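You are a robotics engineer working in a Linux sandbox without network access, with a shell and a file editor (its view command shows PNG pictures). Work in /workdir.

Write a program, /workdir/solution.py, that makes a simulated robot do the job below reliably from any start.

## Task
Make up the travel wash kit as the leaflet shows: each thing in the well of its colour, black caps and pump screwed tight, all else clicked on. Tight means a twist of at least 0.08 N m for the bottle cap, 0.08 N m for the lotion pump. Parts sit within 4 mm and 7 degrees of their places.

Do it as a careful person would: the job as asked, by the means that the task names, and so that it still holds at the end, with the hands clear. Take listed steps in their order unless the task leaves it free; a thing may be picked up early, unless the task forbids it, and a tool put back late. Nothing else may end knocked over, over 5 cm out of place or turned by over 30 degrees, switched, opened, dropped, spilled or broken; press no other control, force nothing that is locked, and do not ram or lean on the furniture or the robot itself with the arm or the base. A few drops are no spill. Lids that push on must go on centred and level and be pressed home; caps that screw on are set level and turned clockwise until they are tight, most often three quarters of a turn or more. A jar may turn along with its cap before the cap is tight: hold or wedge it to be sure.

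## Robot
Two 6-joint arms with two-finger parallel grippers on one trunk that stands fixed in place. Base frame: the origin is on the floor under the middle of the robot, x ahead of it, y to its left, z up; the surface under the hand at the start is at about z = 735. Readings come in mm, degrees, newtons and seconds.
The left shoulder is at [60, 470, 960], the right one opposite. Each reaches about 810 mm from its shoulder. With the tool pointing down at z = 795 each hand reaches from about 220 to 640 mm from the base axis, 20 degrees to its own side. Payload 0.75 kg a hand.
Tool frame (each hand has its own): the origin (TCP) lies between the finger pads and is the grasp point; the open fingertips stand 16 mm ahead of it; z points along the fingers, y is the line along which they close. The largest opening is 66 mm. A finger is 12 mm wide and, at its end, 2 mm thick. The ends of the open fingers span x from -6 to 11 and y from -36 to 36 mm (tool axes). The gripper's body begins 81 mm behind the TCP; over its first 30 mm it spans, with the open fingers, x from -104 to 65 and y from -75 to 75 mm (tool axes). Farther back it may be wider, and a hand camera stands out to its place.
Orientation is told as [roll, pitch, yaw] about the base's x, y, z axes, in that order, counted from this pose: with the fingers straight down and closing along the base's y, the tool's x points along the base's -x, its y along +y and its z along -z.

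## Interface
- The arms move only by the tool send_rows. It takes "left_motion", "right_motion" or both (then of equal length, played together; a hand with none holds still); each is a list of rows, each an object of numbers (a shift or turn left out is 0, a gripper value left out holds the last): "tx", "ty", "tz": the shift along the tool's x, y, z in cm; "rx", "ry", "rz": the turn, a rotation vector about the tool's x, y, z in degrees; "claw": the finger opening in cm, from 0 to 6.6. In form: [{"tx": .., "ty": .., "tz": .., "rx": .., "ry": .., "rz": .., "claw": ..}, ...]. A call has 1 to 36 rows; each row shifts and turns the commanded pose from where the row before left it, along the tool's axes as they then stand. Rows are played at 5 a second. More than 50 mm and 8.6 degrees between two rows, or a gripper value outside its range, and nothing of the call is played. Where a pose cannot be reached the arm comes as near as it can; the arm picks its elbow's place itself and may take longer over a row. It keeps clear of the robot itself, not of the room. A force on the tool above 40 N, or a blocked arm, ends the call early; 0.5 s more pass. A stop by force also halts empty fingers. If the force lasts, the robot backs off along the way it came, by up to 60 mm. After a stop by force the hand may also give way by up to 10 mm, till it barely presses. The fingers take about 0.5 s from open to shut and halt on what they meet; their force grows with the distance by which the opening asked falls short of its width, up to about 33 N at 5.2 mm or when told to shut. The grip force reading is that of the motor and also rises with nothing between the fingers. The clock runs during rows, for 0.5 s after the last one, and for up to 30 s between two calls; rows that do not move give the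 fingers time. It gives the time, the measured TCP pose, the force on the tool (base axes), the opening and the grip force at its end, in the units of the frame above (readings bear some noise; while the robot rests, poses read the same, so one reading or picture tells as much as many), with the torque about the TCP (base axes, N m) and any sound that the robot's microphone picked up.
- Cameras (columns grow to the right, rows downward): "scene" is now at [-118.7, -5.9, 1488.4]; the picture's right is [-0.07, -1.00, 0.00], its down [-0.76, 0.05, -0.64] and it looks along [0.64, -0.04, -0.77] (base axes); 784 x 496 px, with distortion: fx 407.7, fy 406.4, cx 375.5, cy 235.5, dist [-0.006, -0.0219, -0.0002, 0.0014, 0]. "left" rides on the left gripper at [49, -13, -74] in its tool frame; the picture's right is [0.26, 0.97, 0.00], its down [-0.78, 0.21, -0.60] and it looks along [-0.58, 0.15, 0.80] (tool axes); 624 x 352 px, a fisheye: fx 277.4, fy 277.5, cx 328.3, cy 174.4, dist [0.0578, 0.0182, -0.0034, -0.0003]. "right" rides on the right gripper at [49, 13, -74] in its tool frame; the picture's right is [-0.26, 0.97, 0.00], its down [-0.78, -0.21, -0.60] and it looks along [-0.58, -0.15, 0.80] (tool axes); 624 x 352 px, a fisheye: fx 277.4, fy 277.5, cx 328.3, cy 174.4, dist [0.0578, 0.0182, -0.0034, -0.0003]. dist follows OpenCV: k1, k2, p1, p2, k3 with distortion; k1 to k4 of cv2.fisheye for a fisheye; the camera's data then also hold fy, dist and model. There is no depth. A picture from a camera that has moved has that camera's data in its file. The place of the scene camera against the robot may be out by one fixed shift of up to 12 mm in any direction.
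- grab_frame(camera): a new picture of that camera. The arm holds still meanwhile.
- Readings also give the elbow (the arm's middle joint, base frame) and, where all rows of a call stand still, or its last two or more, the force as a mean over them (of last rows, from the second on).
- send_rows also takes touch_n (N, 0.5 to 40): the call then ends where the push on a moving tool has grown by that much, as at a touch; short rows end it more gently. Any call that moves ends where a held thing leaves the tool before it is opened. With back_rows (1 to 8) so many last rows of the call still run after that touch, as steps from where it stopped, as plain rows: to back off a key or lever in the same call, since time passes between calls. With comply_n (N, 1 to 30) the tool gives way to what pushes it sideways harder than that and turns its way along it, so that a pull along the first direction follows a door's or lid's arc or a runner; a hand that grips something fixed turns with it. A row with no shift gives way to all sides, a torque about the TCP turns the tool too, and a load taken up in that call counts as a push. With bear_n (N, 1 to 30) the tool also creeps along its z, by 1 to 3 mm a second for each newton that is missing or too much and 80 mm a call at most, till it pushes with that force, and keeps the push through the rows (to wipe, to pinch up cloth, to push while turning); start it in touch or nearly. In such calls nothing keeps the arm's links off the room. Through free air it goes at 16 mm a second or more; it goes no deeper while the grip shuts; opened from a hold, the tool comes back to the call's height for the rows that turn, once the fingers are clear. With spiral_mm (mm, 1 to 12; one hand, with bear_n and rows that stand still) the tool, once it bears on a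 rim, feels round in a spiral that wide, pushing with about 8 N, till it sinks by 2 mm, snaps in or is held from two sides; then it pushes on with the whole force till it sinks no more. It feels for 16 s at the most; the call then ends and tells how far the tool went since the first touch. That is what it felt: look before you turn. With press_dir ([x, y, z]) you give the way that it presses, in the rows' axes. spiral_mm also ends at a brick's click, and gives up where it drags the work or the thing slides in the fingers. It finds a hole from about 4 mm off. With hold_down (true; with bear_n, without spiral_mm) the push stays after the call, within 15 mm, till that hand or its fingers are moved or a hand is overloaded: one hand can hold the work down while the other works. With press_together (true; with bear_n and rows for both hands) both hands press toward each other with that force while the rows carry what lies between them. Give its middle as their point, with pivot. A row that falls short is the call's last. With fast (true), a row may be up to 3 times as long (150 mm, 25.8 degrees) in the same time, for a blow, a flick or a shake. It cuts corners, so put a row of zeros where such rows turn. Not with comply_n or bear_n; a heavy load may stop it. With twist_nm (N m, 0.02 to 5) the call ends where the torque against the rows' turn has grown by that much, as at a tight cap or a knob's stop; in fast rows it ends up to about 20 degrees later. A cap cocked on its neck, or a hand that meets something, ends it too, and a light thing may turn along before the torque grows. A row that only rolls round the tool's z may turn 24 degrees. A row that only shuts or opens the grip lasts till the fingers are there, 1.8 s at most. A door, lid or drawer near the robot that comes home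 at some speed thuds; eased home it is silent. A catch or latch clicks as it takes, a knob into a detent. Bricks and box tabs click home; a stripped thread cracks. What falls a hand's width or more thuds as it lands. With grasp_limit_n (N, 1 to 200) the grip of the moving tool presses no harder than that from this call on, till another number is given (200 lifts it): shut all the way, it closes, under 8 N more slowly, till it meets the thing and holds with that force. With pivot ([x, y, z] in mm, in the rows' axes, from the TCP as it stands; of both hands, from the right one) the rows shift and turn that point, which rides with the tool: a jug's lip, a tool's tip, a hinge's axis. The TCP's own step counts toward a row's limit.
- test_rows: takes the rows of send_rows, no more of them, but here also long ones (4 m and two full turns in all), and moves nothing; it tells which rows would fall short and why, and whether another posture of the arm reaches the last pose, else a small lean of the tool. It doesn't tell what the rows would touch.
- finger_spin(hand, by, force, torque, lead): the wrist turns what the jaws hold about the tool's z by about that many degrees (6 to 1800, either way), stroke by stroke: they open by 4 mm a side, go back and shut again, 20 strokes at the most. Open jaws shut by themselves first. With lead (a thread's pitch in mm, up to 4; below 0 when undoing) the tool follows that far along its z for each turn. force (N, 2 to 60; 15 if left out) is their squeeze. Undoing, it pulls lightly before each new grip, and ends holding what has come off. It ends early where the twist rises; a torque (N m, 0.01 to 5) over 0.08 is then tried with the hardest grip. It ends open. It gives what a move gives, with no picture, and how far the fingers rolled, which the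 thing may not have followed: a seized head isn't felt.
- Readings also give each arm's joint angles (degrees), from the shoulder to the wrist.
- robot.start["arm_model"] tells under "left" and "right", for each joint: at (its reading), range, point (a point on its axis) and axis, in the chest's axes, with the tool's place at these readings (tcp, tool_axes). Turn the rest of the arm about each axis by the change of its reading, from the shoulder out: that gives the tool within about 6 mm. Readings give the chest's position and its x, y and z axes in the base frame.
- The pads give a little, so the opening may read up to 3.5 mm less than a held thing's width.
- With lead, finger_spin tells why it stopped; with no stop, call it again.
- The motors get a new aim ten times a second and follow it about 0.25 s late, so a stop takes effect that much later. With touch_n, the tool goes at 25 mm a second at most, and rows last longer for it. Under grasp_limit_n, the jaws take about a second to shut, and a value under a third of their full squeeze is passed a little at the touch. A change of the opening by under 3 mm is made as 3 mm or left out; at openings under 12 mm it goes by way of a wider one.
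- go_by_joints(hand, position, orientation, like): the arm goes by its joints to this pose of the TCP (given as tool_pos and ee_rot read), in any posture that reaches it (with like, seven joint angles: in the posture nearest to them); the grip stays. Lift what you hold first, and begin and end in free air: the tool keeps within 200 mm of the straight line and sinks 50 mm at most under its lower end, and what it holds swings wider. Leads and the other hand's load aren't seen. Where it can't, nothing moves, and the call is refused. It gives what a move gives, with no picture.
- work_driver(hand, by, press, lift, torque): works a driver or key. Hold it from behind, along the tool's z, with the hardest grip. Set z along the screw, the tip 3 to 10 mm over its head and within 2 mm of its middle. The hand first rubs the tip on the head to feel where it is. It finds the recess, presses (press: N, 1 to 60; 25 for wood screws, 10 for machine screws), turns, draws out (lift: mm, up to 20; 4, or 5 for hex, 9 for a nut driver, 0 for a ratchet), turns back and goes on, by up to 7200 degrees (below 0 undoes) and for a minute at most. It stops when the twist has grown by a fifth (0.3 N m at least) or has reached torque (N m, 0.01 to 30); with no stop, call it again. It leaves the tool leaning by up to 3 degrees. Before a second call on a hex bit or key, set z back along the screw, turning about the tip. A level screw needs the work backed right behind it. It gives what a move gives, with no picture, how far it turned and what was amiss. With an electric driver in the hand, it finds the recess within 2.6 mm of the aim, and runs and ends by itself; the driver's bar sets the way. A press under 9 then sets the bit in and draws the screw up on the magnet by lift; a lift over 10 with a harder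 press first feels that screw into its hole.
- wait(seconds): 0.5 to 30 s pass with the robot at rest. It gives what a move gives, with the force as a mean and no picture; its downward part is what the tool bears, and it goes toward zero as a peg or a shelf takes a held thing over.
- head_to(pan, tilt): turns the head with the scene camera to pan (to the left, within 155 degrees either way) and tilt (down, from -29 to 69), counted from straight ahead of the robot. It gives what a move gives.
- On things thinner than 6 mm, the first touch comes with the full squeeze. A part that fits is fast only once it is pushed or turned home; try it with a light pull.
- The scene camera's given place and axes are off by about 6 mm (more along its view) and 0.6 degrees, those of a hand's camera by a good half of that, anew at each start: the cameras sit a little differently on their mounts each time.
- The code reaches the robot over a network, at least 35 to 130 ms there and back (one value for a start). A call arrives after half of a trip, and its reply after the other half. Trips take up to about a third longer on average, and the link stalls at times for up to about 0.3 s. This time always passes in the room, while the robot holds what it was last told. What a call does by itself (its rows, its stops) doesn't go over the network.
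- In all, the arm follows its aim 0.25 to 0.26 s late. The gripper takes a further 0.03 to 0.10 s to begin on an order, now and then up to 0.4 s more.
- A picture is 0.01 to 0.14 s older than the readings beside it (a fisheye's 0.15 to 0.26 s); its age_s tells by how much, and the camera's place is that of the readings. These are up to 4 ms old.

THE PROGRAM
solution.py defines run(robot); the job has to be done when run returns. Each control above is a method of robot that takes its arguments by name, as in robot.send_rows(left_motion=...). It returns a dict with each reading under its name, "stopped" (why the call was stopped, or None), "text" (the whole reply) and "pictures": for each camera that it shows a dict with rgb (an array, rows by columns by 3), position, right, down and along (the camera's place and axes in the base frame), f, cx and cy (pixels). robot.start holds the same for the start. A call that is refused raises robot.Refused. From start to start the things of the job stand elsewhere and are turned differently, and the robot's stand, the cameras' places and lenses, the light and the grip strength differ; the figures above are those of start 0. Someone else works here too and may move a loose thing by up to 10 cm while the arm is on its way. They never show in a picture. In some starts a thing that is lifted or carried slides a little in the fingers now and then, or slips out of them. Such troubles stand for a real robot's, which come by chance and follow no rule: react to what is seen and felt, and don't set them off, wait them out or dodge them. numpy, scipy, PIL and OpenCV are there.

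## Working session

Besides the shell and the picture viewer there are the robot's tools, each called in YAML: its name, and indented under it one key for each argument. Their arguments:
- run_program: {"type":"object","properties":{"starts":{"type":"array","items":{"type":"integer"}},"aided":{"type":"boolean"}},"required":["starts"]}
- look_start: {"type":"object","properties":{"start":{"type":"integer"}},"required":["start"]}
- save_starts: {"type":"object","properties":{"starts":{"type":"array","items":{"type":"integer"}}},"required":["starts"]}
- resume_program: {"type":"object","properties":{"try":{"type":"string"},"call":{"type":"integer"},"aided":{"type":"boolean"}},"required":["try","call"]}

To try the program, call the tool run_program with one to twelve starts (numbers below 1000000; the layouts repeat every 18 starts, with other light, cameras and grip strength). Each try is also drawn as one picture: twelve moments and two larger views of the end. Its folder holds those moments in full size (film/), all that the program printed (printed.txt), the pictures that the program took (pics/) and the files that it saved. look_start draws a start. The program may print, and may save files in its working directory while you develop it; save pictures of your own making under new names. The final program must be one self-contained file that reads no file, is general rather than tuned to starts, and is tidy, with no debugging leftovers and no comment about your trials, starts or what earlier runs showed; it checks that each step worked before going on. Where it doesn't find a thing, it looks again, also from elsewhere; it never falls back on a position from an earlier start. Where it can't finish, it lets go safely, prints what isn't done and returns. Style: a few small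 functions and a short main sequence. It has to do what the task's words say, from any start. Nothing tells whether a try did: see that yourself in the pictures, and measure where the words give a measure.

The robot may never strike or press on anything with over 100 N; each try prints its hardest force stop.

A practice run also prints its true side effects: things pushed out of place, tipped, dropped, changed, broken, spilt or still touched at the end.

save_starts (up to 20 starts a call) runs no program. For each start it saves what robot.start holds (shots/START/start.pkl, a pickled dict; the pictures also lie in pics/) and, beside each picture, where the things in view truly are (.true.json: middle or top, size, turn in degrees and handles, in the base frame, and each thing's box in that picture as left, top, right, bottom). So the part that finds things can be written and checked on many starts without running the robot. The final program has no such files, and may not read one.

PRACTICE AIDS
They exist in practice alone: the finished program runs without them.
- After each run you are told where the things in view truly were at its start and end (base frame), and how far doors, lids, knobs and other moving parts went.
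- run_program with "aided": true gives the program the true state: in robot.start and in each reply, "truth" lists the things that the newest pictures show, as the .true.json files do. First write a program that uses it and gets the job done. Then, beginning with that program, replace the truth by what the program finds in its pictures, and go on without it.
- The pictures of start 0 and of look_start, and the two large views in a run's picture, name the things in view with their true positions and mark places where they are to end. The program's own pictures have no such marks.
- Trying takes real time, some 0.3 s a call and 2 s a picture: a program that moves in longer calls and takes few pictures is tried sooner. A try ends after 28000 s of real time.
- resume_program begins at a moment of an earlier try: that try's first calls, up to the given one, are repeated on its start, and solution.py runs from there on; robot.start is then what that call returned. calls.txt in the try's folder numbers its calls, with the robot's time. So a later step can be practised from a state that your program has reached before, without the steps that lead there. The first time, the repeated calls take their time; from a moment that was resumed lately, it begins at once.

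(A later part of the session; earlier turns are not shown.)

```bash
cd /workdir && cat src/g_arm.py src/h_room.py src/i_calib.py
```

```text
# ---------------------------------------------------------------- one arm
# The motors' readings are off by a few degrees and the joints trail their aims by their friction.
# An Arm learns the first and allows for the second, so that its users deal in true poses only.

ERROR_SPREAD = np.array([2, 1, 1, 4, 3, 4, 0.1, 0.1, 0.3, 3, 3, 3, 0.4, 0.4, 0.4])  # joints, sag, camera mount
FRICTION = np.array([0.15, 0.41, 0.38, 0.15, 0.13, 0.15])  # degrees by which a joint trails
GIVE = np.array([0.3, 0.57, 0.3, 0.5, 0.5, 1.0])  # degrees for each N m
HOME = np.array([0, -8, 108, 0, 80, 0.0])


def rows_between(A, B):
    step = inverse(A) @ B
    n = int(max(gap(A, B) / 48, np.linalg.norm(to_rotvec(step[:3, :3])) / 8.3)) + 1
    poses = [between(A, B, k / n) for k in range(n + 1)]
    steps = [inverse(a) @ b for a, b in zip(poses, poses[1:])]
    return [dict(zip(("tx", "ty", "tz", "rx", "ry", "rz"), map(float, np.r_[s[:3, 3] / 10, to_rotvec(s[:3, :3])])))
            for s in steps]


class Arm:
    def __init__(self, robot, side):
        self.robot, self.side = robot, side
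        self.errors = np.zeros(len(ERROR_SPREAD))
        self.way = np.ones(6)  # the direction in which each joint moved last
        self.signs = np.array([-1, 1, 1, -1, 1, -1]) if side == "left" else np.ones(6)
        self.drift, self.push, self.grey = np.zeros(3), np.zeros(3), np.ones(3)
        self.heard_snap = False
        self.take(robot.start)
        self.aim = self.read_pose
        self.nominal_mount = inverse(self.read_pose) @ picture_pose(robot.start["pictures"][side])

    def take(self, reply):
        position, rpy, angles = (reply[f"{self.side}_{key}"] for key in ("tool_pos", "ee_rot", "joint angles"))
        self.read_pose = pose(position, Rotation.from_euler("xyz", rpy, degrees=True).as_matrix() @ DOWN)
        angles = np.delete(angles, 2) * self.signs
        exact = backward(self.side, self.read_pose, angles)
        self.read = exact if abs(exact - angles).max() < 1 else angles
        self.width, self.reply = reply[f"{self.side}_grip_width"], reply
        self.heard_snap |= any(word in reply.get("text", "") for word in ("snap", "click"))

    def offsets(self, read, errors):
        sag = (weight_torques(self.side, read) - [0, 8, 4, 0, 0, 0])[[1, 2, 4]] * errors[6:9]
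        return errors[:6] + [0, sag[0], sag[1], 0, sag[2], 0]

    def mount(self, errors):
        return pose(errors[9:12]) @ nudged(self.nominal_mount, np.r_[0, 0, 0, errors[12:]])

    def camera(self, read, errors):
        return forward(self.side, read + self.offsets(read, errors)) @ self.mount(errors)

    @property
    def q(self):
        return self.read + self.offsets(self.read, self.errors)

    @property
    def tool(self):
        return forward(self.side, self.q)

    def look(self):
        view = View(self.robot.grab_frame(camera=self.side)["pictures"][self.side], self.grey)
        view.T, view.tool, view.read = self.camera(self.read, self.errors), self.tool, self.read
        hide_fingers(view, view.tool, self.width)
        return view

    def lag(self, q, way):
        """How far each joint comes to rest from its aim."""
        weight = weight_torques(self.side, q)
        return [0, 0.13, 0.055, 0, 0, 0] * weight + [0, 0, 0, 0, 0.28, 0] - way * (FRICTION + [0, 0.06 * weight[1], 0, 0, 0, 0])

    def aim_for(self, q):
        """The pose to command so that the joints come to rest at q and the fingertips push with self.push."""
        torques = joint_torques(self.side, q, self.push, apply(forward(self.side, q), FINGERTIP))
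        aim = forward(self.side, q - self.offsets(q - self.errors[:6], self.errors) - self.lag(q, self.way) + GIVE * torques)
        return shifted(aim, -self.drift)

    def rows_to(self, q):
        rows = rows_between(self.aim, self.aim_for(q))
        self.aim = self.aim_for(q)
        return rows

    def anchor(self):
        """Commands the aim outright; rows only ever change it, and stops and seeking lose track of it."""
        rpy = Rotation.from_matrix(self.aim[:3, :3] @ DOWN).as_euler("xyz", degrees=True)
        try:
            self.take(self.robot.go_by_joints(hand=self.side, position=self.aim[:3, 3].tolist(), orientation=rpy.tolist(),
                                              like=np.insert(self.read * self.signs, 2, 0).tolist()))
        except self.robot.Refused as refusal:
            print(refusal)

    def send(self, rows, **options):
        """Plays the rows; returns why they were stopped, or None."""
        for k in range(0, len(rows), 36):
            self.take(self.robot.send_rows(**{f"{self.side}_motion": rows[k:k + 36]}, **options))
            if self.reply["stopped"]:
                self.aim = forward(self.side, self.read - 0.8 * self.lag(self.read, 0))
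                return self.reply["stopped"]
        return None

    def follow(self, path, width=None, rest=1, **options):
        """Goes through the joint angles of path, one for each row, taking up a joint's slack where it turns back."""
        rows, last = [], self.q
        for q in path:
            way = np.where(abs(q - last) > 0.02, np.sign(q - last), self.way)
            turns_back, self.way = (way != self.way)[1:3].any(), way
            rows += (self.rows_to(last) if turns_back else []) + self.rows_to(q)
            last = q
        if width is not None:
            rows[0]["claw"] = float(np.clip(width, 0, 66)) / 10
        return self.send(rows + [{}] * rest, **options)

    def line(self, target, step):
        """Joint angles along the straight line to a tool pose, in steps that grow and shrink smoothly."""
        start, path = self.tool, [self.q]
        angle = np.linalg.norm(to_rotvec(start[:3, :3].T @ target[:3, :3]))
        for share in eased(max(gap(start, target) / step, angle / 5)):
            path.append(backward(self.side, between(start, target, share), path[-1]))
            if not within_reach(path[-1]):
                raise Trouble("out of reach")
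        return path[1:]

    def move(self, target, step=12.0, **options):
        return self.follow(self.line(target, step), **options)

    def advance(self, target, along, step=4.0, rest=1):
        """Goes on to target with each joint's slack kept where a motion in the direction along puts it."""
        q = backward(self.side, target, self.q)
        if not within_reach(q):
            raise Trouble("out of reach")
        rate = q - backward(self.side, shifted(target, -unit(along)), q)
        self.way = np.where(abs(rate) > 0.002, np.sign(rate), self.way)
        self.way[(q - self.q) * self.way < -0.6] *= -1
        aim = self.aim_for(q)
        aims = [self.aim] + [between(self.aim, aim, share) for share in eased(gap(self.aim, aim) / step)]
        self.aim = aim
        return self.send(sum(map(rows_between, aims, aims[1:]), []) + [{}] * rest)

    def glide(self, target, along, step=5.0):
        """Advances through free air, and learns from what it misses the target by."""
        if self.advance(target, along, step):
            raise Trouble("the hand met something")
        self.drift = np.clip(self.drift + 0.7 * (self.tool - target)[:3, 3], -6, 6)
        print("      glide miss", self.tool[:3, 3] - target[:3, 3], "drift", self.drift, self.way)  #DBG

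    def sink(self, tool_at, along, force, lowest=-6.0):
        """Goes down through the poses tool_at(height) until it pushes with this force, or something snaps in."""
        push, self.heard_snap = 0.0, False
        while push < force and self.height(tool_at) > lowest and not self.heard_snap:
            self.push, target = -push * Z, tool_at(self.height(tool_at) - 2.5)
            stopped = self.advance(target, along)
            show(self, f"   down {push:.1f}", tool_at(0))  #DBG
            if stopped:
                break
            miss = (self.tool - target)[:3, 3]
            self.drift[:2] += 0.8 * (miss - np.clip(miss, -0.3, 0.3))[:2]
            push = max(push + min(miss[2], 3) * min(0.25 + 0.1 * push, 0.7), 0)

    def height(self, tool_at):
        return self.tool[2, 3] - tool_at(0)[2, 3]

    def ease(self):
        """Stops pushing, and stays where it is."""
        self.push = np.zeros(3)
        self.follow([self.q], rest=0)

    def slant(self, tool):
        """Upward and a little sideways, so that waist and elbow too have their slack taken up on the way down."""
        wrist = unit(backed(tool, HAND)[:3, 3] - SHOULDER[self.side])
        return Z + 0.12 * np.cross(Z, wrist) + 0.1 * np.sign(wrist[2]) * wrist * [1, 1, 0]


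class Trouble(Exception):
    """A step did not work."""


def eased(steps):
    n = int(1.3 * steps) + 1
    s = np.arange(1, n + 1) / n
    return 0.4 * s + 0.3 * (1 - np.cos(np.pi * s))
# ---------------------------------------------------------------- room for the hand

def lattice(xs, ys, zs, step):
    lines = [np.linspace(a, b, int(abs(b - a) / step) + 2) for a, b in (xs, ys, zs)]
    return np.array([p for p in itertools.product(*lines) if any(v in (ends[0], ends[-1]) for v, ends in zip(p, lines))])


FINGER_SKIN = np.unique(np.vstack(
    [lattice(np.array([-2, 10]) + s * np.array([-17, 10]), (5 * s, 2 + 22 * s), (17 - 52 * s,) * 2, 9) for s in np.linspace(0, 1, 8)]
    + [lattice((-25, 25), (5, 34), (-44, -75), 13)]), axis=0)
BODY = [((-30, 30), (-78, 78), (-111, -77)), ((30, 69), (-34, 34), (-111, -64)), ((-108, -35), (-34, 34), (-150, -77)),
        ((-44, 44), (-50, 50), (-235, -125))]
BODY_SKIN = np.vstack([lattice(*block, step) for block, step in zip(BODY, (13, 11, 15, 25))])
PARKED = {"left": np.array([25, -30, 125, 0, 85, 0.0]), "right": np.array([-10, -30, 125, 0, 85, 0.0])}
FURNITURE = [Thing("table", box(2000, 2000, 0, TABLE_Z), T=pose()), Thing("trunk", box(165, 900, 700, 840), T=pose())]
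SMALL_ROLL, ANY_ROLL = (-55, -25, 0, 25, 55), range(-150, 151, 25)
UNSEEN = Thing("what may be on the table", box(2000, 2000, 0, TABLE_Z + 95), T=pose())


def clusters(points, depth):
    if not depth:
        return points[None]
    points, half = points[np.argsort(points[:, np.ptp(points, axis=0).argmax()])], (len(points) + 1) // 2
    return np.vstack([clusters(points[:half], depth - 1), clusters(points[-half:], depth - 1)])


@functools.cache
def hand_skin(width):
    """Clusters of points on the fingertips, and on the rest of the hand."""
    points = np.vstack([finger_points(FINGER_SKIN, width, 1), finger_points(FINGER_SKIN, width, -1), BODY_SKIN])
    return clusters(points[points[:, 2] > 0], 1), clusters(points[points[:, 2] <= 0], 6)


def hand_room(tools, width, obstacles, limit=25.0):
    """How near the hand comes to the obstacles at each of its poses; the fingertips may come closer from above."""
    tips, rest = hand_skin(round(width))
    return np.minimum(clearances(shifted(tools, 6 * Z), tips, obstacles, limit), clearances(tools, rest, obstacles, limit))


def shut_hand(tool):
    """A hand with shut fingers, as obstacles for the other one."""
    blocks = [Thing("hand", box((x[1] - x[0]) / 2, y[1], *z), T=tool @ pose(np.mean(x) * X)) for x, y, z in BODY]
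    return blocks + [Thing("hand", Solid((-77, 25, 1, 34), (-35, 25, 1, 32), (17, 9, 1, 2)), T=tool)]


def joint_path(side, corners):
    """Joint angles for each row along straight lines between the corners."""
    fine = np.vstack([np.linspace(a, b, 12, endpoint=False) for a, b in zip(corners, corners[1:])] + [corners[-1]])
    poses = [forward(side, q) for q in fine]
    rows = [max(gap(A, B) / 38, np.linalg.norm(to_rotvec(A[:3, :3].T @ B[:3, :3])) / 6.2, abs(a - b).max() / 7) + 1e-6
            for A, B, a, b in zip(poses, poses[1:], fine, fine[1:])]
    along = np.r_[0, np.cumsum(rows)]
    return np.column_stack([np.interp(eased(along[-1]) * along[-1], along, column) for column in fine.T])


def travel(arm, goal, obstacles, load=np.array([FINGERTIP]), width=None):
    """Goes to the joint angles goal, drawing up and back as far as needed; load is what it holds, in the tool's frame."""
    def room(path):
        tools = np.array([forward(arm.side, q) for q in path])
        return np.minimum(hand_room(tools, max(arm.width, width or 0), obstacles, 26.0), clearances(tools, load[None], obstacles, 26.0))

    def drawn_back(q, share):
        return q + share * (HOME - q) * [0, 1, 1, 1, 1, 0]

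    if not within_reach(goal):
        raise Trouble("out of reach")
    needed, options = room([arm.q, goal]).min() - 1, []
    for share in (0, 0.15, 0.3, 0.5, 0.75, 1):
        path = joint_path(arm.side, [arm.q, drawn_back(arm.q, share), drawn_back(goal, share), goal])
        bulge = np.minimum(np.arange(len(path)), np.arange(len(path))[::-1])
        options.append(((room(path) - np.minimum(needed + 4 * bulge, 25)).min(), path))
        if options[-1][0] > 0:
            break
    spare, path = max(options, key=lambda option: option[0])
    print("   travel", arm.side, "share", share, "spare", round(spare, 1), "needed", round(needed, 1), "rows", len(path))  #DBG
    arm.drift = np.zeros(3)
    if spare < -15 or arm.follow(path, width, rest=0):
        raise Trouble("no free way for the hand")
    arm.anchor()


def is_parked(arm):
    return abs(arm.q - PARKED[arm.side]).max() < 12


def park(arm, obstacles):
    if not is_parked(arm):
        travel(arm, PARKED[arm.side], obstacles, width=66)


def viewpoints(arm, point, distance, obstacles, rolls=SMALL_ROLL):
    """Postures from which the hand's camera looks at the point, each with its line of sight."""
    R = np.array([hand_axes(heading(point - SHOULDER[arm.side]) + yaw, lean) @ turn(Z, roll) for yaw, lean, roll
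                  in itertools.product((-30, -15, 0, 15, 30), (-15, 0, 15, 30), rolls)])
    sights = R @ unit(arm.nominal_mount[:3, 2] + 0.15 * Z)
    tools = np.array(list(map(pose, point - distance * sights - R @ arm.nominal_mount[:3, 3], R)))
    q = backward(arm.side, tools)
    good = within_reach(q) & (q[:, 4] > 20) & (hand_room(tools, 66, obstacles, 40.0) > 38)
    return list(zip(q[good], sights[good]))
# ---------------------------------------------------------------- learning the arms' errors

def caddy_viewpoints(arm, caddy, obstacles, n=6):
    """Postures, as unlike each other as can be, from which the hand's camera sees the caddy."""
    found = [q for distance in (220, 270) for q, _ in viewpoints(arm, caddy[:3, 3], distance, obstacles)]
    weights = np.array([2, 2, 1.5, 1, 1, 0.5])
    chosen = [min(found, key=lambda q: abs(q[3]) + abs(q[5]))]
    while len(chosen) < n:
        chosen.append(max(found, key=lambda q: min(np.linalg.norm((q - c) * weights) for c in chosen)))
    return chosen[:1] + sorted(chosen[1:], key=lambda q: q[5])


def fingertip_sighting(arm, view):
    """Where the middle between the fingertips lies in the camera's frame."""
    view.clear = np.ones_like(view.clear)
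    starts = [view.tool @ pose(step) for step in itertools.product((0, -5, 5), repeat=3)]
    T, share, _ = best_fit(fit([view], lambda eye: finger_edges(arm.width), view.tool, (4, 4, 4, 0.4, 0.4, 0.4),
                               (12, 8, 5, 3, 2), start=start) for start in starts)
    print("   fingers", arm.width, apply(inverse(view.T) @ T, FINGERTIP), round(share, 2))  #DBG
    return [apply(inverse(view.T) @ T, FINGERTIP)] if share > 0.9 else []


def solve_errors(arms, sightings, fingertips, caddy):
    """Sets the arms' errors so that all sightings agree, and returns the caddy's pose."""
    n = len(ERROR_SPREAD)

    def misfits(x):
        T, out = nudged(caddy, np.r_[x[-3:-1], 0, 0, 0, x[-1]]), [x[:-3], x[-3:] / 30]
        for k, arm in enumerate(arms):
            errors = x[k * n:k * n + n] * ERROR_SPREAD
            for read, seen in sightings[arm]:
                miss = inverse(T) @ arm.camera(read, errors) @ seen
                out += [miss[:3, 3] / 0.5, to_rotvec(miss[:3, :3]) / 0.15]
            out += [(apply(arm.mount(errors), tip) - FINGERTIP) / 0.3 for tip in fingertips[arm]]
        return np.concatenate(out)

    x = least_squares(misfits, np.zeros(n * len(arms) + 3), loss="soft_l1", f_scale=3).x
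    for k, arm in enumerate(arms):
        arm.errors = x[k * n:k * n + n] * ERROR_SPREAD
        print("   errors", arm.side, arm.errors, len(sightings[arm]))  #DBG
    print("   misfit", misfits(x)[2 * n + 3:].std(), abs(misfits(x)[2 * n + 3:]).max())  #DBG
    return nudged(caddy, np.r_[x[-3:-1], 0, 0, 0, x[-1]])


def calibrate(arms, caddy, obstacles):
    """Looks at the caddy from several sides with each hand; returns its true pose."""
    sightings, fingertips = {arm: [] for arm in arms}, {arm: [] for arm in arms}
    for arm in arms:
        for q, width in zip(caddy_viewpoints(arm, caddy, obstacles), (66, 40, 66, 52, 66, 66)):
            travel(arm, q, obstacles, width=width)
            arm.send([{}])
            view = arm.look()
            fingertips[arm] += fingertip_sighting(arm, copy.copy(view))
            T, share, _ = fit_caddy(view, search_caddy(view, caddy, 50, (-6, -3, 0, 3, 6), (0.92, 0.96, 1, 1.04, 1.08)))
            print("   caddy", round(share, 2))  #DBG
            if share > 0.8:
                sightings[arm].append((view.read, inverse(view.T) @ T))
                arm.grey = caddy_grey(view, T)
        park(arm, obstacles)
        if len(sightings[arm]) < 3:
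            raise Trouble(f"the {arm.side} hand's camera does not find the caddy")
    return solve_errors(arms, sightings, fingertips, caddy)
```

```bash
cd /workdir && cat src/j_plan.py src/k_bench.py
```

```text
# ---------------------------------------------------------------- choosing grips

@dataclass(eq=False)
class Grip:
    arm: Arm
    hand: np.ndarray  # the tool's pose in the thing's frame
    width: float
    opening: float
    on_flats: bool
    cost: float


def hand_poses(height, faces, leans):
    """Poses of the tool with the fingers on the z axis and the lowest corner of their tips at this height."""
    return [pose((height + 4.9 * abs(R[2, 0]) + 5.3 * abs(R[2, 2])) * Z - R @ FINGERTIP, R)
            for R in itertools.starmap(hand_axes, itertools.product(faces, leans))]


def all_grips(arms, thing, spare=False):
    """The usual grips on the thing, and with spare the less good ones too."""
    leans, grips = range(-138, 139, 6) if thing.lies else range(0, 73, 6), []
    for arm, k, play in itertools.product(arms, range(len(thing.holds) if spare else 1), (15, 8)[:1 + spare]):
        width, height = thing.holds[k]
        faces = range(0, 360, 12) if thing.shape is HEAD else range(0, 180, 10 if k else 90) if thing.square else (0,)
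        grips += [Grip(arm, hand, width, width + play, thing.square and not k, 3 * (k > 0) + 1.5 * (play < 15))
                  for hand in hand_poses(height, faces, leans)]
    return grips


def all_pushes(arms, thing):
    """The ways to set the fingertips on the thing from above."""
    width, height = thing.pushed or (0, thing.shape.high)
    hands = hand_poses(height, range(0, 360 // len(thing.alike), 12), range(0, 73, 6))
    return [Grip(arm, hand, width, max(width + 6, 22), False, 0) for arm in arms for hand in hands]


def posture_cost(q):
    """How awkward the arm is at these joint angles; inf if it can't work there."""
    _, shoulder, elbow, roll, bend, spin = np.moveaxis(q, -1, 0)
    strains = np.maximum([(shoulder - 56) / 4, (58 - elbow) / 14, (26 - abs(bend)) / 8, abs(roll) / 90, abs(spin) / 140], 0)
    return np.where(within_reach(q) & (abs(bend) > 11) & (shoulder < 64), (strains ** 2).sum(0), np.inf)


def tool_costs(arm, tools, rise, width, obstacles):
    """What it costs to come to each of the tool poses along the fingers and to leave it upward; inf where that can't be."""
    series = np.stack([tools, shifted(tools, rise * Z), backed(tools, 25), backed(tools, 55)])
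    cost = posture_cost(backward(arm.side, series, backward(arm.side, tools))).max(0)
    cost += (np.degrees(np.arccos(np.clip(-tools[..., 2, 2], -1, 1))) / 45) ** 2
    room = np.where(cost < 14, 25.0, -9)
    for poses in series:
        room[room > -1] = np.minimum(room[room > -1], hand_room(poses[room > -1], width, obstacles))
    return np.where(room > -1, cost + 14 * np.exp(-room / 5), np.inf)


def grip_costs(thing, grips, T, rise, obstacles):
    """For each grip that works at the thing's pose T: its cost, and the best of the poses that are alike to T."""
    alike, found = np.array([spun(T, angle) for angle in thing.alike]), {}
    for (arm, opening), some in itertools.groupby(grips, lambda grip: (grip.arm, grip.opening)):
        some = list(some)
        costs = tool_costs(arm, alike @ np.array([grip.hand for grip in some])[:, None], rise, opening, obstacles)
        found |= {grip: (cost.min(), alike[cost.argmin()]) for grip, cost in zip(some, costs) if cost.min() < np.inf}
    return found


def cheapest(takes, puts):
    """The grip that suits both ends best: cost, grip, the thing's pose to take it by, its pose when put."""
    options = [(takes[g][0] + puts[g][0] + g.cost, g, takes[g][1], puts[g][1]) for g in takes if g in puts]
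    return min(options, key=lambda option: option[0], default=(np.inf, None, None, None))


def free_spots(bench, obstacles, n=7):
    """Places on the bare table, some way apart, with the most room round them."""
    bare = (sample(bench.scene.likeness["bare"], bench.scene.pixels(TABLE + TABLE_Z * Z)) > 0.5) & bench.ours & (TABLE[..., 1] > -340)
    room = np.min([CELL * cv2.distanceTransform(np.pad(bare, 1).astype(np.uint8), cv2.DIST_L2, 5)[1:-1, 1:-1] + 10,
                   *(thing.distance(TABLE + (TABLE_Z + 8) * Z) for thing in obstacles if thing not in FURNITURE)], axis=0)
    merit, spots = (np.minimum(room, 70) - 0.05 * np.linalg.norm(TABLE - [370, 0, 0], axis=2)) * (room > 38), []
    while len(spots) < n and merit.max() > 0:
        spots.append(TABLE[np.unravel_index(merit.argmax(), merit.shape)])
        merit[np.linalg.norm(TABLE - spots[-1], axis=2) < 80] = 0
    return spots


def carries(bench, thing, spare):
    """The best first carry, first straight to the seat and then by way of each stop on the table."""
    obstacles, grips = bench.obstacles(thing), all_grips(bench.arms, thing, spare)
    takes = grip_costs(thing, grips, thing.T, 50, obstacles)
    puts = grip_costs(thing, grips, bench.seat(thing), bench.entry(thing) + 30, obstacles)
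    yield *cheapest(takes, puts), True
    if takes and puts and thing.shape is not HEAD:
        best = {g for costs in (takes, puts) for g in sorted(costs, key=lambda g: costs[g][0] + g.cost)[:60]}
        lying = thing.lies and not thing.square
        ways = resting_poses(thing, True)[::2] if lying else [spun(pose(TABLE_Z * Z), yaw) for yaw in range(0, 180 if thing.square else 1, 20)]
        for spot, way in itertools.product(free_spots(bench, obstacles), ways):
            rests = grip_costs(thing, [g for g in grips if g in best], shifted(way, spot), 50, obstacles)
            first, second = cheapest(takes, rests), cheapest(rests, puts)
            yield first[0] + second[0] + 2, *first[1:], False


def plan_carry(bench, thing):
    """The next carry toward the thing's seat: the grip, where the thing goes, and whether that is the seat."""
    best = (np.inf,)
    for spare in (False, True):
        for option in carries(bench, thing, spare):
            best = min(best, option, key=lambda o: o[0])
            if option[-1] and best[0] < 7 + 2 * thing.lies:
                break
        if best[0] < 11:
            break
    if best[0] == np.inf:
        raise Trouble("no grip reaches both it and its place")
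    print("  plan", thing.name, round(best[0], 1), best[1].arm.side, round(180 - tilt(best[1].hand)), "w", best[1].width, best[1].opening, round(heading(best[2][:3, 0])), round(heading(best[3][:3, 0])), best[3][:3, 3], best[4])  #DBG
    _, grip, thing.T, goal, final = best
    return grip, goal, final


def plan_push(bench, thing):
    """The best way to set the fingertips on the thing where it is."""
    costs = grip_costs(thing, all_pushes(bench.arms, thing), thing.T, 0, bench.obstacles(thing))
    if not costs:
        raise Trouble("no hand has room to push it")
    _, grip, thing.T, _ = cheapest(costs, costs)
    return grip


def corner_holds(bench, arm):
    """For some leans, the best pose of the tool in which this arm bears on its corner of the caddy, with its cost."""
    corner = bench.caddy.T @ pose([-101 if arm.side == "left" else 101, -53, 0])
    for lean in range(15, 61, 15):
        tools = corner @ np.array(hand_poses(0, range(0, 360, 10), [lean]))
        costs = tool_costs(arm, tools, 20, 0, bench.obstacles())
        if costs.min() < np.inf:
            yield costs.min(), tools[costs.argmin()]


def stroke_options(arm, thing, obstacles):
    """The ways in which the arm can turn the thing: merit, grip, the spin at which a stroke begins and how far it goes."""
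    spins = np.arange(-180, 300, 6)
    for grip in all_grips([arm], thing):
        tools = np.array([spun(pose(thing.T[:3, 3]), spin) for spin in spins]) @ grip.hand
        costs = tool_costs(arm, tools, 0, grip.opening, obstacles)
        costs[1:][abs(np.diff(backward(arm.side, tools), axis=0)).max(1) > 20] = np.inf
        for steps in range(5, 17):
            windows = np.lib.stride_tricks.sliding_window_view(costs, steps + 1)
            merit = steps / (8 + windows.mean(1) + windows.max(1))
            yield merit.max(), grip, spins[merit.argmax() + steps], 6 * steps


def plan_strokes(bench, thing):
    """Which arm holds the caddy and in which pose, and how the other one turns the thing."""
    options = [(merit / (1 + cost / 40), helper, tool, *strokes)
               for arm, helper in itertools.permutations(bench.arms) for cost, tool in corner_holds(bench, helper)
               for merit, *strokes in stroke_options(arm, thing, bench.obstacles(thing) + shut_hand(tool)) if merit]
    if not options:
        raise Trouble("no hand has room to turn it")
    best = max(options, key=lambda option: option[0])  #DBG
    print("  strokes", best[3].arm.side, round(180 - tilt(best[3].hand)), int(best[4]), best[5], "helper", round(180 - tilt(best[2])), round(best[0], 2))  #DBG
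    return max(options, key=lambda option: option[0])[1:]
# ---------------------------------------------------------------- what is where

FOUND, CERTAIN = 0.47, 0.8  # the worth of a fit
SURVEY_SPOTS = [(600, 330), (350, 330), (330, 80), (330, -80), (350, -330), (600, -330)]


def levelled(caddy):
    return pose([*caddy[:2, 3], TABLE_Z + CADDY_HEIGHT], turn(Z, heading(caddy[:3, 0])))


class Bench:
    def __init__(self, robot):
        self.robot = robot
        self.arms = [Arm(robot, side) for side in ("left", "right")]
        self.caddy, self.stand = Thing("caddy", box(*CADDY_HALF, -CADDY_HEIGHT, 0)), Thing("stand", STAND)
        self.things, self.strangers, self.fixtures = kit(), neighbours_things(), []
        self.scene = self.ours = self.theirs = self.hold = self.helper = None

    def obstacles(self, *but):
        hand = shut_hand(self.helper.tool) if self.helper else []
        return [t for t in [*FURNITURE, self.caddy, self.stand, *self.fixtures, *self.strangers, *self.things, *hand]
                if t.T is not None and t not in but]

    def blockers(self, *but):
        return self.obstacles(*FURNITURE, *but)

    def clear_way(self, arm=None):
        """Parks the arms, but for this one and one that holds the caddy."""
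        for other in self.arms:
            if other not in (arm, self.helper):
                park(other, self.obstacles())

    def seat(self, thing):
        if not thing.base:
            return self.caddy.T @ pose([*WELLS[thing.colour][:2], thing.level])
        T = thing.base.T @ pose(thing.level * Z)
        return spun(T, heading((inverse(T) @ self.caddy.T)[:3, 0]))

    def entry(self, thing):
        """How far above its seat the thing meets what is there."""
        seat = self.seat(thing)[:3, 3]
        tops = [apply(t.T, t.shape.high * Z) for t in self.things if t.placed]
        return max([self.caddy.T[2, 3]] + [top[2] for top in tops if np.linalg.norm(top[:2] - seat[:2]) < 15]) - seat[2] - thing.shape.low

    def scene_picture(self, grey=(1, 1, 1)):
        self.clear_way()
        return View(self.robot.grab_frame(camera="scene")["pictures"]["scene"], grey)

    def look_at(self, point, distance, sights, extra=(), rolls=SMALL_ROLL):
        """A picture of the point from the hand that can look at it most nearly along one of the lines of sight."""
        obstacles = self.obstacles() + list(extra)
        options = [(min(np.linalg.norm(sight - unit(wanted)) for wanted in sights) + 0.1 * is_parked(arm)
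                    + 0.05 * posture_cost(q), arm, q)
                   for arm in self.arms for q, sight in viewpoints(arm, point, distance, obstacles, rolls)]
        if not options:
            return self.look_at(point, distance + 50, sights, extra, rolls) if distance < 450 else self.scene
        _, arm, q = min(options, key=lambda option: option[0])
        self.clear_way(arm)
        travel(arm, q, obstacles, width=66)
        arm.send([{}])
        return arm.look()

    def find_caddy(self):
        """Turns the head until it has the caddy in sight; returns the picture and the caddy's pose in it."""
        for pan in (0, 20, -20):
            self.robot.head_to(pan=pan, tilt=48)
            view = self.scene_picture()
            guess = search_caddy(view, levelled(spun(pose(480 * X), -90)), 260, range(-20, 21, 4), (1,))
            seen, share, _ = fit_caddy(view, guess, (8, 8, 8, 0.6, 0.6, 3), (4, 3, 2, 2))
            print("   scene caddy", seen[:3, 3], round(share, 2))  #DBG
            if share > 0.6:
                return view, seen
        raise Trouble("the caddy is not in sight")

    def set_up(self):
        """Finds the caddy and what is fixed round it, and brings the cameras and both arms into one frame."""
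        self.scene, seen = self.find_caddy()
        self.scene.grey = caddy_grey(self.scene, seen)
        self.caddy.T = levelled(seen)
        self.scene.T = self.caddy.T @ inverse(seen) @ self.scene.T
        own, other = search_leaflets(self.scene, self.caddy.T)
        self.fixtures = [own, other, Thing("wall", box(100, 2000, 0, 2000), T=pose([own.T[0, 3] + 295, 0, 0]))]
        step = calibrate(self.arms, self.caddy.T, self.obstacles() + [UNSEEN]) @ inverse(self.caddy.T)
        for item in [self.scene, self.caddy, *self.fixtures]:
            item.T = step @ item.T
        on_table, aside = TABLE[..., 0] > own.T[0, 3] - 335, other.T[1, 3] - TABLE[..., 1]
        self.ours, self.theirs = on_table & (aside > 170), on_table & (aside < 350)
        self.search(self.things + self.strangers, self.hand_views([UNSEEN]))

    def hand_views(self, extra=()):
        return [self.look_at(np.array([x, y, TABLE_Z]), 300, [0.6 * X - Z], extra) for x, y in SURVEY_SPOTS]

    def search(self, things, views):
        """Looks for the things in the scene and these views, those that are least easy to mistake first."""
        views = [self.scene, *views]
        things = sorted(things, key=lambda t: ([t.shape is late for late in (HEAD, NOZZLE, PUMP, TUBE)],
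                                               t in self.strangers, t.colour in ("white", "black"), -t.shape.radius))
        for thing in 2 * things:
            if thing.T is None:
                known = self.blockers(self.fixtures[-1], *[self.stand] * (thing.shape is HEAD))
                thing.T = search(thing, views, known, self.theirs if thing in self.strangers else self.ours, thing.shape in (PUMP, TUBE))
                print("   search", thing.name, *[f"{f[0]:.2f}@{f[1][0, 3]:.0f},{f[1][1, 3]:.0f}" for f in search.found[:2]], "NONE" * (thing.T is None))  #DBG
                if thing.shape is HEAD and thing.T is not None:
                    self.stand.T = thing.T @ inverse(HEAD_IN_STAND)

    def survey(self, closely=False):
        """Follows the caddy and finds the loose things that are no longer where they were, if need be with the hands' cameras."""
        view = self.scene_picture(self.scene.grey)
        view.T, self.scene = self.scene.T, view
        if not self.see_caddy(view, (4, 3, 2, 2), far=True):
            raise Trouble("the caddy is not in sight")
        loose = [t for t in self.things if not t.placed]
        for thing in loose:
            if thing.T is not None and thing.shape is not HEAD and has_gone(thing, view, self.blockers(thing)):
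                thing.T = None
        if not closely:
            self.search([t for t in loose if t.T is None], [])
        if missing := [t for t in loose if t.T is None]:
            self.search(missing, self.hand_views([UNSEEN]))

    def move_caddy(self, step, views=()):
        for item in [self.caddy, *views] + [t for t in self.things if t.placed]:
            item.T = step @ item.T

    def see_caddy(self, view, reaches=(10, 6, 4, 3, 2), earlier=(), far=False):
        """Brings the caddy, with all that is in it and earlier views of it, to where the picture shows it, if it does."""
        def guesses():
            yield from (spun(levelled(self.caddy.T), yaw) for yaw in (0, -4, 4))
            if far:
                yield search_caddy(view, levelled(self.caddy.T), 120, range(-30, 31, 3), (1,))

        for guess in guesses():
            blockers = [replace(t, T=guess @ inverse(self.caddy.T) @ t.T) if t.placed else t for t in self.blockers(self.caddy)]
            T, share, count = fit_caddy(view, guess, (3, 3, 0.3, 0.1, 0.1, 1), reaches, blockers)
            print("      caddy", T[:3, 3] - self.caddy.T[:3, 3], to_rotvec((T @ inverse(self.caddy.T))[:3, :3]), round(share, 2), count)  #DBG
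            if share > 0.7 and count > 30:
                self.move_caddy(T @ inverse(self.caddy.T), earlier)
                return True
        return False

    def see_caddy_by(self, thing, view, earlier=()):
        """Like see_caddy, where the picture shows only this thing in it."""
        T = thing.T
        seen = self.see(thing, [view], T, (3, 3, 1, 0, 0, 0), starts=[shifted(T, 4 * way) for way in CROSS[1:]])
        step, thing.T = thing.T @ inverse(T), T
        self.move_caddy(step, earlier)
        return seen

    def see(self, thing, views, prior, spread, frame=None, starts=(), at_least=FOUND):
        """Brings the thing to where the pictures show it and returns how well they do, or 0.

        spread is along and about the axes of frame.
        """
        fitted = best_fit((fit_thing(thing, views, prior, spread, (8, 6, 4, 3, 2), prior if frame is None else frame,
                                     blockers=self.blockers(thing), start=start) for start in (thing.T, *starts)), CERTAIN)
        report(views[-1], thing, prior, fitted)  #DBG
        if worth(fitted) < at_least:
            return 0.0
        thing.T = fitted[0]
        return worth(fitted)

    def own_seat(self, thing):
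        """The seat, turned as the thing is."""
        return spun(self.seat(thing), heading((inverse(self.seat(thing)) @ thing.T)[:3, 0]))

    def see_stack(self, thing, views):
        """Brings a thing that is in the caddy, and those under and on it, to where the pictures show them."""
        if thing.base:
            self.see_stack(thing.base, views)
        before, lean = thing.T, 0.7 if thing.square else 1.2
        spread = (0.3, 0.3, 0.2, 0.7, 0.7, 3 * (thing.shape is HEAD)) if thing.base else (0.6, 0.6, 0.2, lean, lean, thing.square)
        self.see(thing, views, self.own_seat(thing), spread)
        for other in self.things:
            if other.placed and other.rests_on(thing):
                other.T = thing.T @ inverse(before) @ other.T
```

```bash
cd /workdir && cat src/l_skills.py src/m_main.py
```

```text
# ---------------------------------------------------------------- taking and putting

RETRY_SHIFTS = [(0, 0), (0, 0), (1, 0), (-1, 0), (0.5, 0.9), (-0.5, -0.9), (0.5, -0.9), (-0.5, 0.9), (2, 0), (-2, 0)]
TOUCH, PRESS, HARD_PRESS = 2.0, 9.0, 16.0  # N, on top of the joints' friction


def side_view(arm, tool, obstacles, sides=(45, -45, 0), load=FINGERTIP[None]):
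    """Joint angles for a look from beside the way in to tool."""
    poses = np.array([shifted(tool @ pose([0, aside, -65]), up * Z) for aside in sides for up in (10, 30, 50)] + [backed(tool, 55)])
    q = backward(arm.side, poses, backward(arm.side, tool))
    room = np.minimum(hand_room(poses, 66, obstacles), clearances(poses, load[None], obstacles))
    return q[np.argmin(posture_cost(q) + 12 * np.exp(-room / 8) + 0.4 * np.arange(len(poses)))]


def locate(bench, thing, views, prior, reach=8):
    """Brings a thing that stands free to where the views show it; the last one has to show it by itself."""
    blockers = bench.blockers(thing)
    starts = [shifted(thing.T, reach / 2 * np.array([x, y, 0])) for x, y in itertools.product((0, -1, 1), repeat=2)]
    fitted = best_fit((fit_loose(thing, views[-1:], prior, (reach, 6, 4, 3, 2), blockers=blockers, start=T) for T in starts), CERTAIN)
    report(views[-1], thing, prior, fitted)  #DBG
    if worth(fitted) < FOUND:
        thing.T = thing.T if thing.placed else None
        raise Trouble("it is not where it was")
    thing.T = fit_loose(thing, views, prior, (6, 4, 3, 2), blockers=blockers, start=fitted[0])[0]


def shut(thing, grip):
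    grip.arm.send([{"claw": 0.0}, {}, {}], grasp_limit_n=thing.squeeze)
    show(grip.arm, "   gripped", thing.T @ grip.hand)  #DBG
    if abs(grip.arm.width - grip.width + 1.5) > 4:
        raise Trouble("the fingers did not close on it")


def withdraw(arm, width):
    arm.ease()
    arm.send([{"claw": min(width, 66) / 10}, {}])
    arm.move(backed(arm.tool, 45), 10, rest=0)


def close_in(bench, thing, grip, over=0.0):
    """Brings the open fingers to the grip, or so far over it, looking at the thing on the way."""
    arm, prior, views = grip.arm, thing.T, []
    bench.clear_way(arm)
    travel(arm, side_view(arm, prior @ grip.hand, bench.obstacles()), bench.obstacles(), width=grip.opening)
    for backs in ((45,), (22, 14), (6, 0)):
        views.append(arm.look())
        locate(bench, thing, views, prior, 12 if len(views) == 1 else 8)
        if len(views) < 3:
            R = turn(Z, to_rotvec((thing.T @ inverse(prior))[:3, :3])[2]) @ (prior @ grip.hand)[:3, :3]
        tool = pose(apply(thing.T @ grip.hand, FINGERTIP) - R @ FINGERTIP + over * Z, R)
        if len(views) == 1:
            arm.move(backed(tool, 55))
        for back in backs:
            arm.glide(backed(tool, back), tool[:3, 2], 7)
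    return shifted(tool, -over * Z)


class Hold:
    """A thing in the fingers of an arm, which have centred it and lined it up with their faces."""

    def __init__(self, bench, thing, grip):
        self.bench, self.thing, self.grip, self.arm, self.taken_from = bench, thing, grip, grip.arm, thing.T
        found = inverse(grip.arm.tool) @ thing.T
        axis = unit(found[:3, 2] * [1, 0, 1])
        self.pinch = pose(FINGERTIP, np.column_stack([np.cross(Y, axis), Y, axis]))
        spin = heading(self.pinch[:3, :3].T @ found[:3, 0])
        height = apply(inverse(found), FINGERTIP)[2]
        origin = apply(found, height * Z) * [1, 0, 1] - height * axis
        self.held = self.first = spun(pose(origin, self.pinch[:3, :3]), 90 * round(spin / 90) if grip.on_flats else spin)

    @property
    def is_lost(self):
        return self.arm.width < self.grip.width / 2

    def check(self, view, spread=(0.4, 0.4, 0.6, 0.4, 0.8)):
        """Finds how the thing lies in the fingers now."""
        tool, thing = self.arm.tool, self.thing
        thing.T, pinch = tool @ self.held, tool @ self.pinch
        if self.is_lost:
            raise Trouble("it slipped out of the fingers")
        spin = 2 if thing.square and not self.grip.on_flats else 0.3
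        stayed = self.bench.see(thing, [view], tool @ self.first, (*spread, spin), pinch)
        slid = [nudged(pinch, (x, 0, z, 0, angle, 0)) @ inverse(pinch) @ thing.T
                for angle, x, z in itertools.product((0, -12, 12), (0, -5, 5), (0, -4, 4, -8, -12, -16))]
        if stayed < CERTAIN - 0.05 and self.bench.see(thing, [view], thing.T, (2, 0.4, 6, 0.4, 5, spin), pinch, slid, max(stayed + 0.08, FOUND)):
            self.first = inverse(tool) @ thing.T
        elif not stayed:
            raise Trouble("it is not in the fingers as it should be")
        self.held = inverse(tool) @ thing.T

    def tool_for(self, T):
        return T @ inverse(self.held)

    @property
    def load(self):
        return apply(self.held, self.thing.shape.hull())

    def travel(self, q):
        travel(self.arm, q, self.bench.obstacles(self.thing), self.load)

    def comes_off(self):
        """Lifts the thing a little off its base; where that comes along, both are set down again."""
        lowest, tool = self.thing.lowest, self.arm.tool
        seat = lowest.T
        self.arm.move(shifted(tool, 9 * Z), 4, rest=2)
        self.bench.see(lowest, [self.arm.look()], seat, (1, 1, 5, 1, 1, 1), starts=[shifted(seat, z * Z) for z in (9, 5, 13)])
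        risen, lowest.T = lowest.T[2, 3] - seat[2, 3], seat
        if risen > 3:
            self.arm.sink(lambda height: shifted(tool, height * Z), -Z, TOUCH)
        return risen <= 3

    def let_go(self):
        self.thing.T, self.bench.hold = self.arm.tool @ self.held, None
        withdraw(self.arm, self.grip.opening)


def take(bench, thing, grip):
    close_in(bench, thing, grip)
    shut(thing, grip)
    hold = bench.hold = Hold(bench, thing, grip)
    if thing.base and gap(thing.T, bench.seat(thing)) < thing.meets + 3 and not hold.comes_off():
        hold.let_go()
        thing.placed = True
        raise Trouble("it does not come off again")
    grip.arm.move(shifted(grip.arm.tool, 50 * Z), 8, rest=2)
    hold.check(grip.arm.look(), (0.7, 0.5, 0.7, 0.4, 0.8))
    hold.first = hold.held
    return hold


def set_down(hold, goal):
    """Puts the held thing down outside the caddy."""
    arm = hold.arm
    hold.travel(backward(arm.side, shifted(hold.tool_for(goal), 35 * Z)))
    with contextlib.suppress(Trouble):
        hold.check(arm.look())
    target = hold.tool_for(goal)
    for height in (20, 12, 6):
        arm.glide(shifted(target, height * Z), -Z)
    arm.sink(lambda height: shifted(target, height * Z), -Z, TOUCH / 2)
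    hold.let_go()
    hold.thing.T = pose([*hold.thing.T[:2, 3], goal[2, 3]], goal[:3, :3])


class WayIn:
    """The way along which a held thing goes into its seat, with the tool's axes kept as they are at its beginning."""

    def __init__(self, hold, goal, shift):
        self.hold, self.bench, self.thing, self.arm = hold, hold.bench, hold.thing, hold.arm
        tool = hold.tool_for(pose(goal[:3, 3], turn(Z, heading((self.bench.caddy.T @ goal)[:3, 0]))))
        self.axes, self.slant = tool[:3, :3], self.arm.slant(pose(self.bench.seat(self.thing)[:3, 3] - goal[:3, 3]) @ tool)
        self.shift = self.thing.play * (shift[0] * np.cross(Z, tool[:3, 1]) + shift[1] * tool[:3, 1])

    def tool_at(self, height):
        thing, tip = self.thing, max(self.thing.shape.low, -self.thing.meets) * Z
        point = apply(self.bench.seat(thing), height * Z + tip) + np.clip(height - thing.meets, 0, 16) * (self.slant - Z)
        return pose(point + self.shift - self.axes @ apply(self.hold.held, tip), self.axes)

    @property
    def height(self):
        return self.arm.height(self.tool_at)

    def look(self, views):
        bench, base, view = self.bench, self.thing.base, self.arm.look()
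        self.hold.check(view)
        if bench.see_caddy(view, earlier=views) or base and bench.see_caddy_by(base.lowest, view, views):
            views.append(view)
        if base and views:
            bench.see_stack(base, views)

    def follow(self, heights, views):
        """Comes down by these heights over the close fit and goes in; returns whether it has."""
        thing, arm = self.thing, self.arm
        for height in heights:
            if height > 5:
                self.look(views)
                if tilt(thing.T) > 2.5:
                    return False
            arm.glide(self.tool_at(thing.meets + height), -self.slant)
        arm.sink(self.tool_at, -self.slant, TOUCH, thing.rests - 6)
        if self.height > max(thing.rests + 2.5, thing.meets - 5):
            return False
        if thing.fixing == "click" and not arm.heard_snap:
            arm.sink(self.tool_at, -self.slant, PRESS, -1.5)
        thing.fast = arm.heard_snap or thing.fixing == "well"
        return thing.fast or thing.meets - thing.rests > 3


def lower(hold, goal):
    """Lets the held thing into its seat; where it lands on a rim, it is lifted and tried again a little aside."""
    bench, thing, arm = hold.bench, hold.thing, hold.arm
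    goal = inverse(bench.caddy.T) @ goal
    way, views, lead = WayIn(hold, goal, (0, 0)), [], bench.entry(thing) - thing.meets
    if tilt(hold.grip.hand) < 125:  # the camera looks too nearly level to see the seat from over it
        for side in (45, -45):
            hold.travel(side_view(arm, way.tool_at(20), bench.obstacles(thing), [side], hold.load))
            way.look(views)
    hold.travel(backward(arm.side, way.tool_at(thing.meets + max(lead + 22, 30))))
    heights = [lead + 10, lead + 3] * int(lead > 12) + [15, 9, 5.5, 3.5, 1.5]
    for shift in RETRY_SHIFTS:
        way = WayIn(hold, goal, shift)
        if way.follow(heights, views):
            return
        snap(arm, "blocked")  #DBG
        arm.ease()
        if thing.base and way.height < thing.meets + 2 and not hold.comes_off():
            return
        if way.height < thing.meets + 16:
            heights, arm.drift = [11, 7, 4, 1.5], np.zeros(3)
            arm.move(way.tool_at(thing.meets + 17), 6, rest=0)
            arm.anchor()
            views.clear()
    raise Trouble("it does not go into its seat")


def push_home(bench, thing):
    """Sets the fingertips on a thing that has not gone in all the way, and pushes it down."""
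    grip = plan_push(bench, thing)
    arm, tool = grip.arm, close_in(bench, thing, grip, 3)
    arm.send([{"claw": grip.width / 10}, {}, {}], grasp_limit_n=thing.squeeze)
    arm.sink(lambda height: shifted(tool, height * Z), -Z, HARD_PRESS if thing.base else PRESS / 2, -thing.meets - 6)
    thing.fast = arm.heard_snap or thing.fixing == "well"
    snap(arm, "pushed")  #DBG
    withdraw(arm, grip.opening)


# ---------------------------------------------------------------- screwing

PITCH = 3.0
TIGHT_READING = 0.28  # N m, together with the joints' friction


def hold_caddy(bench, arm, tool):
    """Bears on the caddy with shut fingers."""
    on_caddy = inverse(bench.caddy.T) @ tool
    bench.clear_way(arm)
    travel(arm, backward(arm.side, backed(tool, 55), backward(arm.side, tool)), bench.obstacles(), width=0)
    bench.see_caddy(arm.look())
    tool = bench.caddy.T @ on_caddy
    for back in (30, 15, 5):
        arm.glide(backed(tool, back), tool[:3, 2], 7)
    arm.sink(lambda height: shifted(tool, height * Z), -Z, PRESS * 0.7)
    bench.helper = arm


def swing(arm, T, hand, angles, sinks=0.0, **options):
    """Carries the hand, whose pose is given in the frame T, through these turns about its axis."""
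    path = [arm.q]
    for angle, depth in zip(angles, np.linspace(0, sinks, len(angles))):
        path.append(backward(arm.side, shifted(spun(T, angle), -depth * Z) @ hand, path[-1]))
    if not within_reach(np.array(path[1:])).all() or arm.follow(path[2:], **options):
        raise Trouble("the hand cannot turn it")


def stroke(arm, T, hand, span, sinks):
    """Turns what the fingers hold clockwise, bearing down lightly; returns the twist that is read at the end."""
    arm.push = -3.5 * Z
    arm.follow([arm.q], rest=0)
    swing(arm, T, hand, np.linspace(0, -span, int(span / 5) + 2), sinks, rest=0)
    twist = arm.reply[f"{arm.side}_moment"][2]
    show(arm, f"   stroke {span:.0f}", shifted(spun(T, -span), -sinks * Z) @ hand)  #DBG
    arm.ease()
    return twist


def screw(bench, thing):
    """Turns the thing on, in short strokes toward the end of its thread, until two in a row meet its resistance."""
    helper, corner, grip, first, span = plan_strokes(bench, thing)
    hold_caddy(bench, helper, corner)
    arm, hand = grip.arm, grip.hand
    left = np.clip((thing.T - bench.seat(thing))[2, 3], 0, thing.rests) * 360 / PITCH
    thing.T, resisted = spun(pose(thing.T[:3, 3]), first), 0
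    close_in(bench, thing, grip)
    while left > -190:
        shut(thing, grip)
        T, angle = spun(pose(thing.T[:3, 3]), first), np.clip(left + 20, 30, span)
        sinks = np.clip(left + 60, 0, angle) * PITCH / 360
        resists = stroke(arm, T, hand, angle, sinks) > TIGHT_READING
        left, resisted = left - angle, resisted + 1 if resists and left < 150 else 0
        print("      left", round(left), resists); tr(bench, thing.name, thing.base.name, "caddy")  #DBG
        thing.T = T = shifted(T, -sinks * Z)
        arm.send([{"claw": grip.opening / 10}])
        swing(arm, T, backed(hand, 7), np.linspace(-angle, 0, int(angle / 7) + 2), rest=2)
        bench.see(thing, [arm.look()], T, (2, 2, 1, 0, 0, 0))
        arm.glide(thing.T @ hand, (T @ hand)[:3, 2], 7)
    withdraw(arm, grip.opening)
    withdraw(helper, 0)
    bench.helper, thing.fast = None, True
# ---------------------------------------------------------------- the job

ATTEMPTS = 6


def find_open_end(bench, tube):
    """Looks along the lying brush cover, from its other end too if need be, and puts its frame at the open end."""
    ends, ways = [], (1, -1)
    while len(ends) < 2 and all(0.1 < hollow < 0.42 for hollow, _ in ends):
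        view = bench.look_at(tube.middle, 180, [way * tube.T[:3, 2] - 0.8 * Z for way in ways], rolls=ANY_ROLL)
        locate(bench, tube, [view], tube.T, 12)
        tube.T, ways = min(tube.T, reversed_tube(tube.T), key=lambda T: gap(T, view.T)), (-1,)
        ends.append((hollowness(tube.T, view), tube.T))
        print("   hollow", ends[-1][0], "sight", unit(tube.middle - view.eye) @ tube.T[:3, :3])  #DBG
    hollow, T = max(ends, key=lambda end: end[0])
    tube.T = T if hollow > 0.1 else reversed_tube(T)


def reversed_tube(T):
    return T @ pose(TUBE.high * Z, turn(X, 180))


def find_labels(bench, bottle):
    """Looks at a bottle from close by to see how it is turned and which faces bear its labels."""
    view = bench.look_at(bottle.middle, 190, [bottle.T[:3, :3] @ turn(Z, yaw) @ [1, 0.3, -1.1] for yaw in range(0, 360, 90)])
    bottle.T = outline_match(bottle, bottle.T, [view], bench.blockers(bottle))[0]
    locate(bench, bottle, [view], bottle.T, 6)
    bottle.T = labels_along_y(bottle, bottle.T, [view])


def put_in(bench, thing):
    """Carries the thing from the table to its seat, with a stop on the way where one grip can't do it."""
    if thing.T is None:
        raise Trouble("it is nowhere to be seen")
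    if thing.shape is TUBE and thing.lies:
        find_open_end(bench, thing)
    if thing.square:
        find_labels(bench, thing)
    for _ in range(3):
        grip, goal, final = plan_carry(bench, thing)
        hold = take(bench, thing, grip)
        if final:
            break
        set_down(hold, goal)
    else:
        raise Trouble("no grip reaches both it and its place")
    lower(hold, goal)
    hold.let_go()
    thing.placed, thing.T = True, shifted(bench.own_seat(thing), thing.rests * (thing.fixing == "screw") * Z)


def inspect(bench, thing):
    """Makes sure that the thing sits in its seat; one that does not is driven home once more, and then put in anew."""
    views = []
    for aside in (-0.5, 0.5, 0):
        views.append(bench.look_at(thing.middle, 190, [bench.caddy.T[:3, :3] @ [aside, 1, -0.8]]))
        bench.see_caddy(views[-1], earlier=views[:-1], far=True)
        if thing.base:
            bench.see_stack(thing.base, views)
        seat = bench.own_seat(thing)
        starts = [shifted(seat, z * Z) for z in np.arange(0, min(thing.meets, 26) + 3, 3)]
        seen = bench.see(thing, views, seat, (0.5, 0.5, 4, 1.5, 1.5, thing.square), starts=starts)
        print("   INSPECT", thing.name, bool(seen), (thing.T - seat)[:3, 3], round(tilt(thing.T), 1)); tr(bench, thing.name)  #DBG
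        if seen and gap(thing.T, seat) < (2.5 if thing.fast else 1) and tilt(thing.T) < 6:
            return
    thing.misfits += 1
    thing.placed, thing.fast, thing.T = bool(seen and thing.misfits % 2), False, thing.T if seen else None
    raise Trouble("it is not home")


def recover(bench):
    """Puts back what a hand holds and takes the hands away."""
    hold = bench.hold
    if hold:
        with contextlib.suppress(Trouble):
            hold.arm.ease()
            hold.arm.move(shifted(hold.arm.tool, 45 * Z), 8)
            if not hold.is_lost:
                set_down(hold, hold.taken_from)
    if bench.hold:
        hold.thing.T = None
    bench.hold = bench.helper = None
    for arm in bench.arms:
        if not is_parked(arm):
            with contextlib.suppress(Trouble):
                withdraw(arm, arm.width + 12)


def assemble(bench, thing):
    """Gets one thing home; returns whether that worked."""
    for attempt in range(ATTEMPTS):
        try:
            if not thing.placed:
                bench.survey(closely=attempt > 1)
                put_in(bench, thing)
            if not thing.fast:
                (screw if thing.fixing == "screw" else push_home)(bench, thing)
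            inspect(bench, thing)
            return True
        except Trouble as trouble:
            print(f"{thing.name}: {trouble}")
            recover(bench)
    return False


def run(robot):
    bench = Bench(robot)
    to_do = list(bench.things)
    try:
        bench.set_up()
        while to_do and assemble(bench, to_do[0]):
            to_do.pop(0)
        bench.clear_way()
    except (Trouble, robot.Refused) as trouble:
        print(trouble)
        recover(bench)
    print("Not done: " + ", ".join(thing.name for thing in to_do) if to_do else "The kit is made up.")
```

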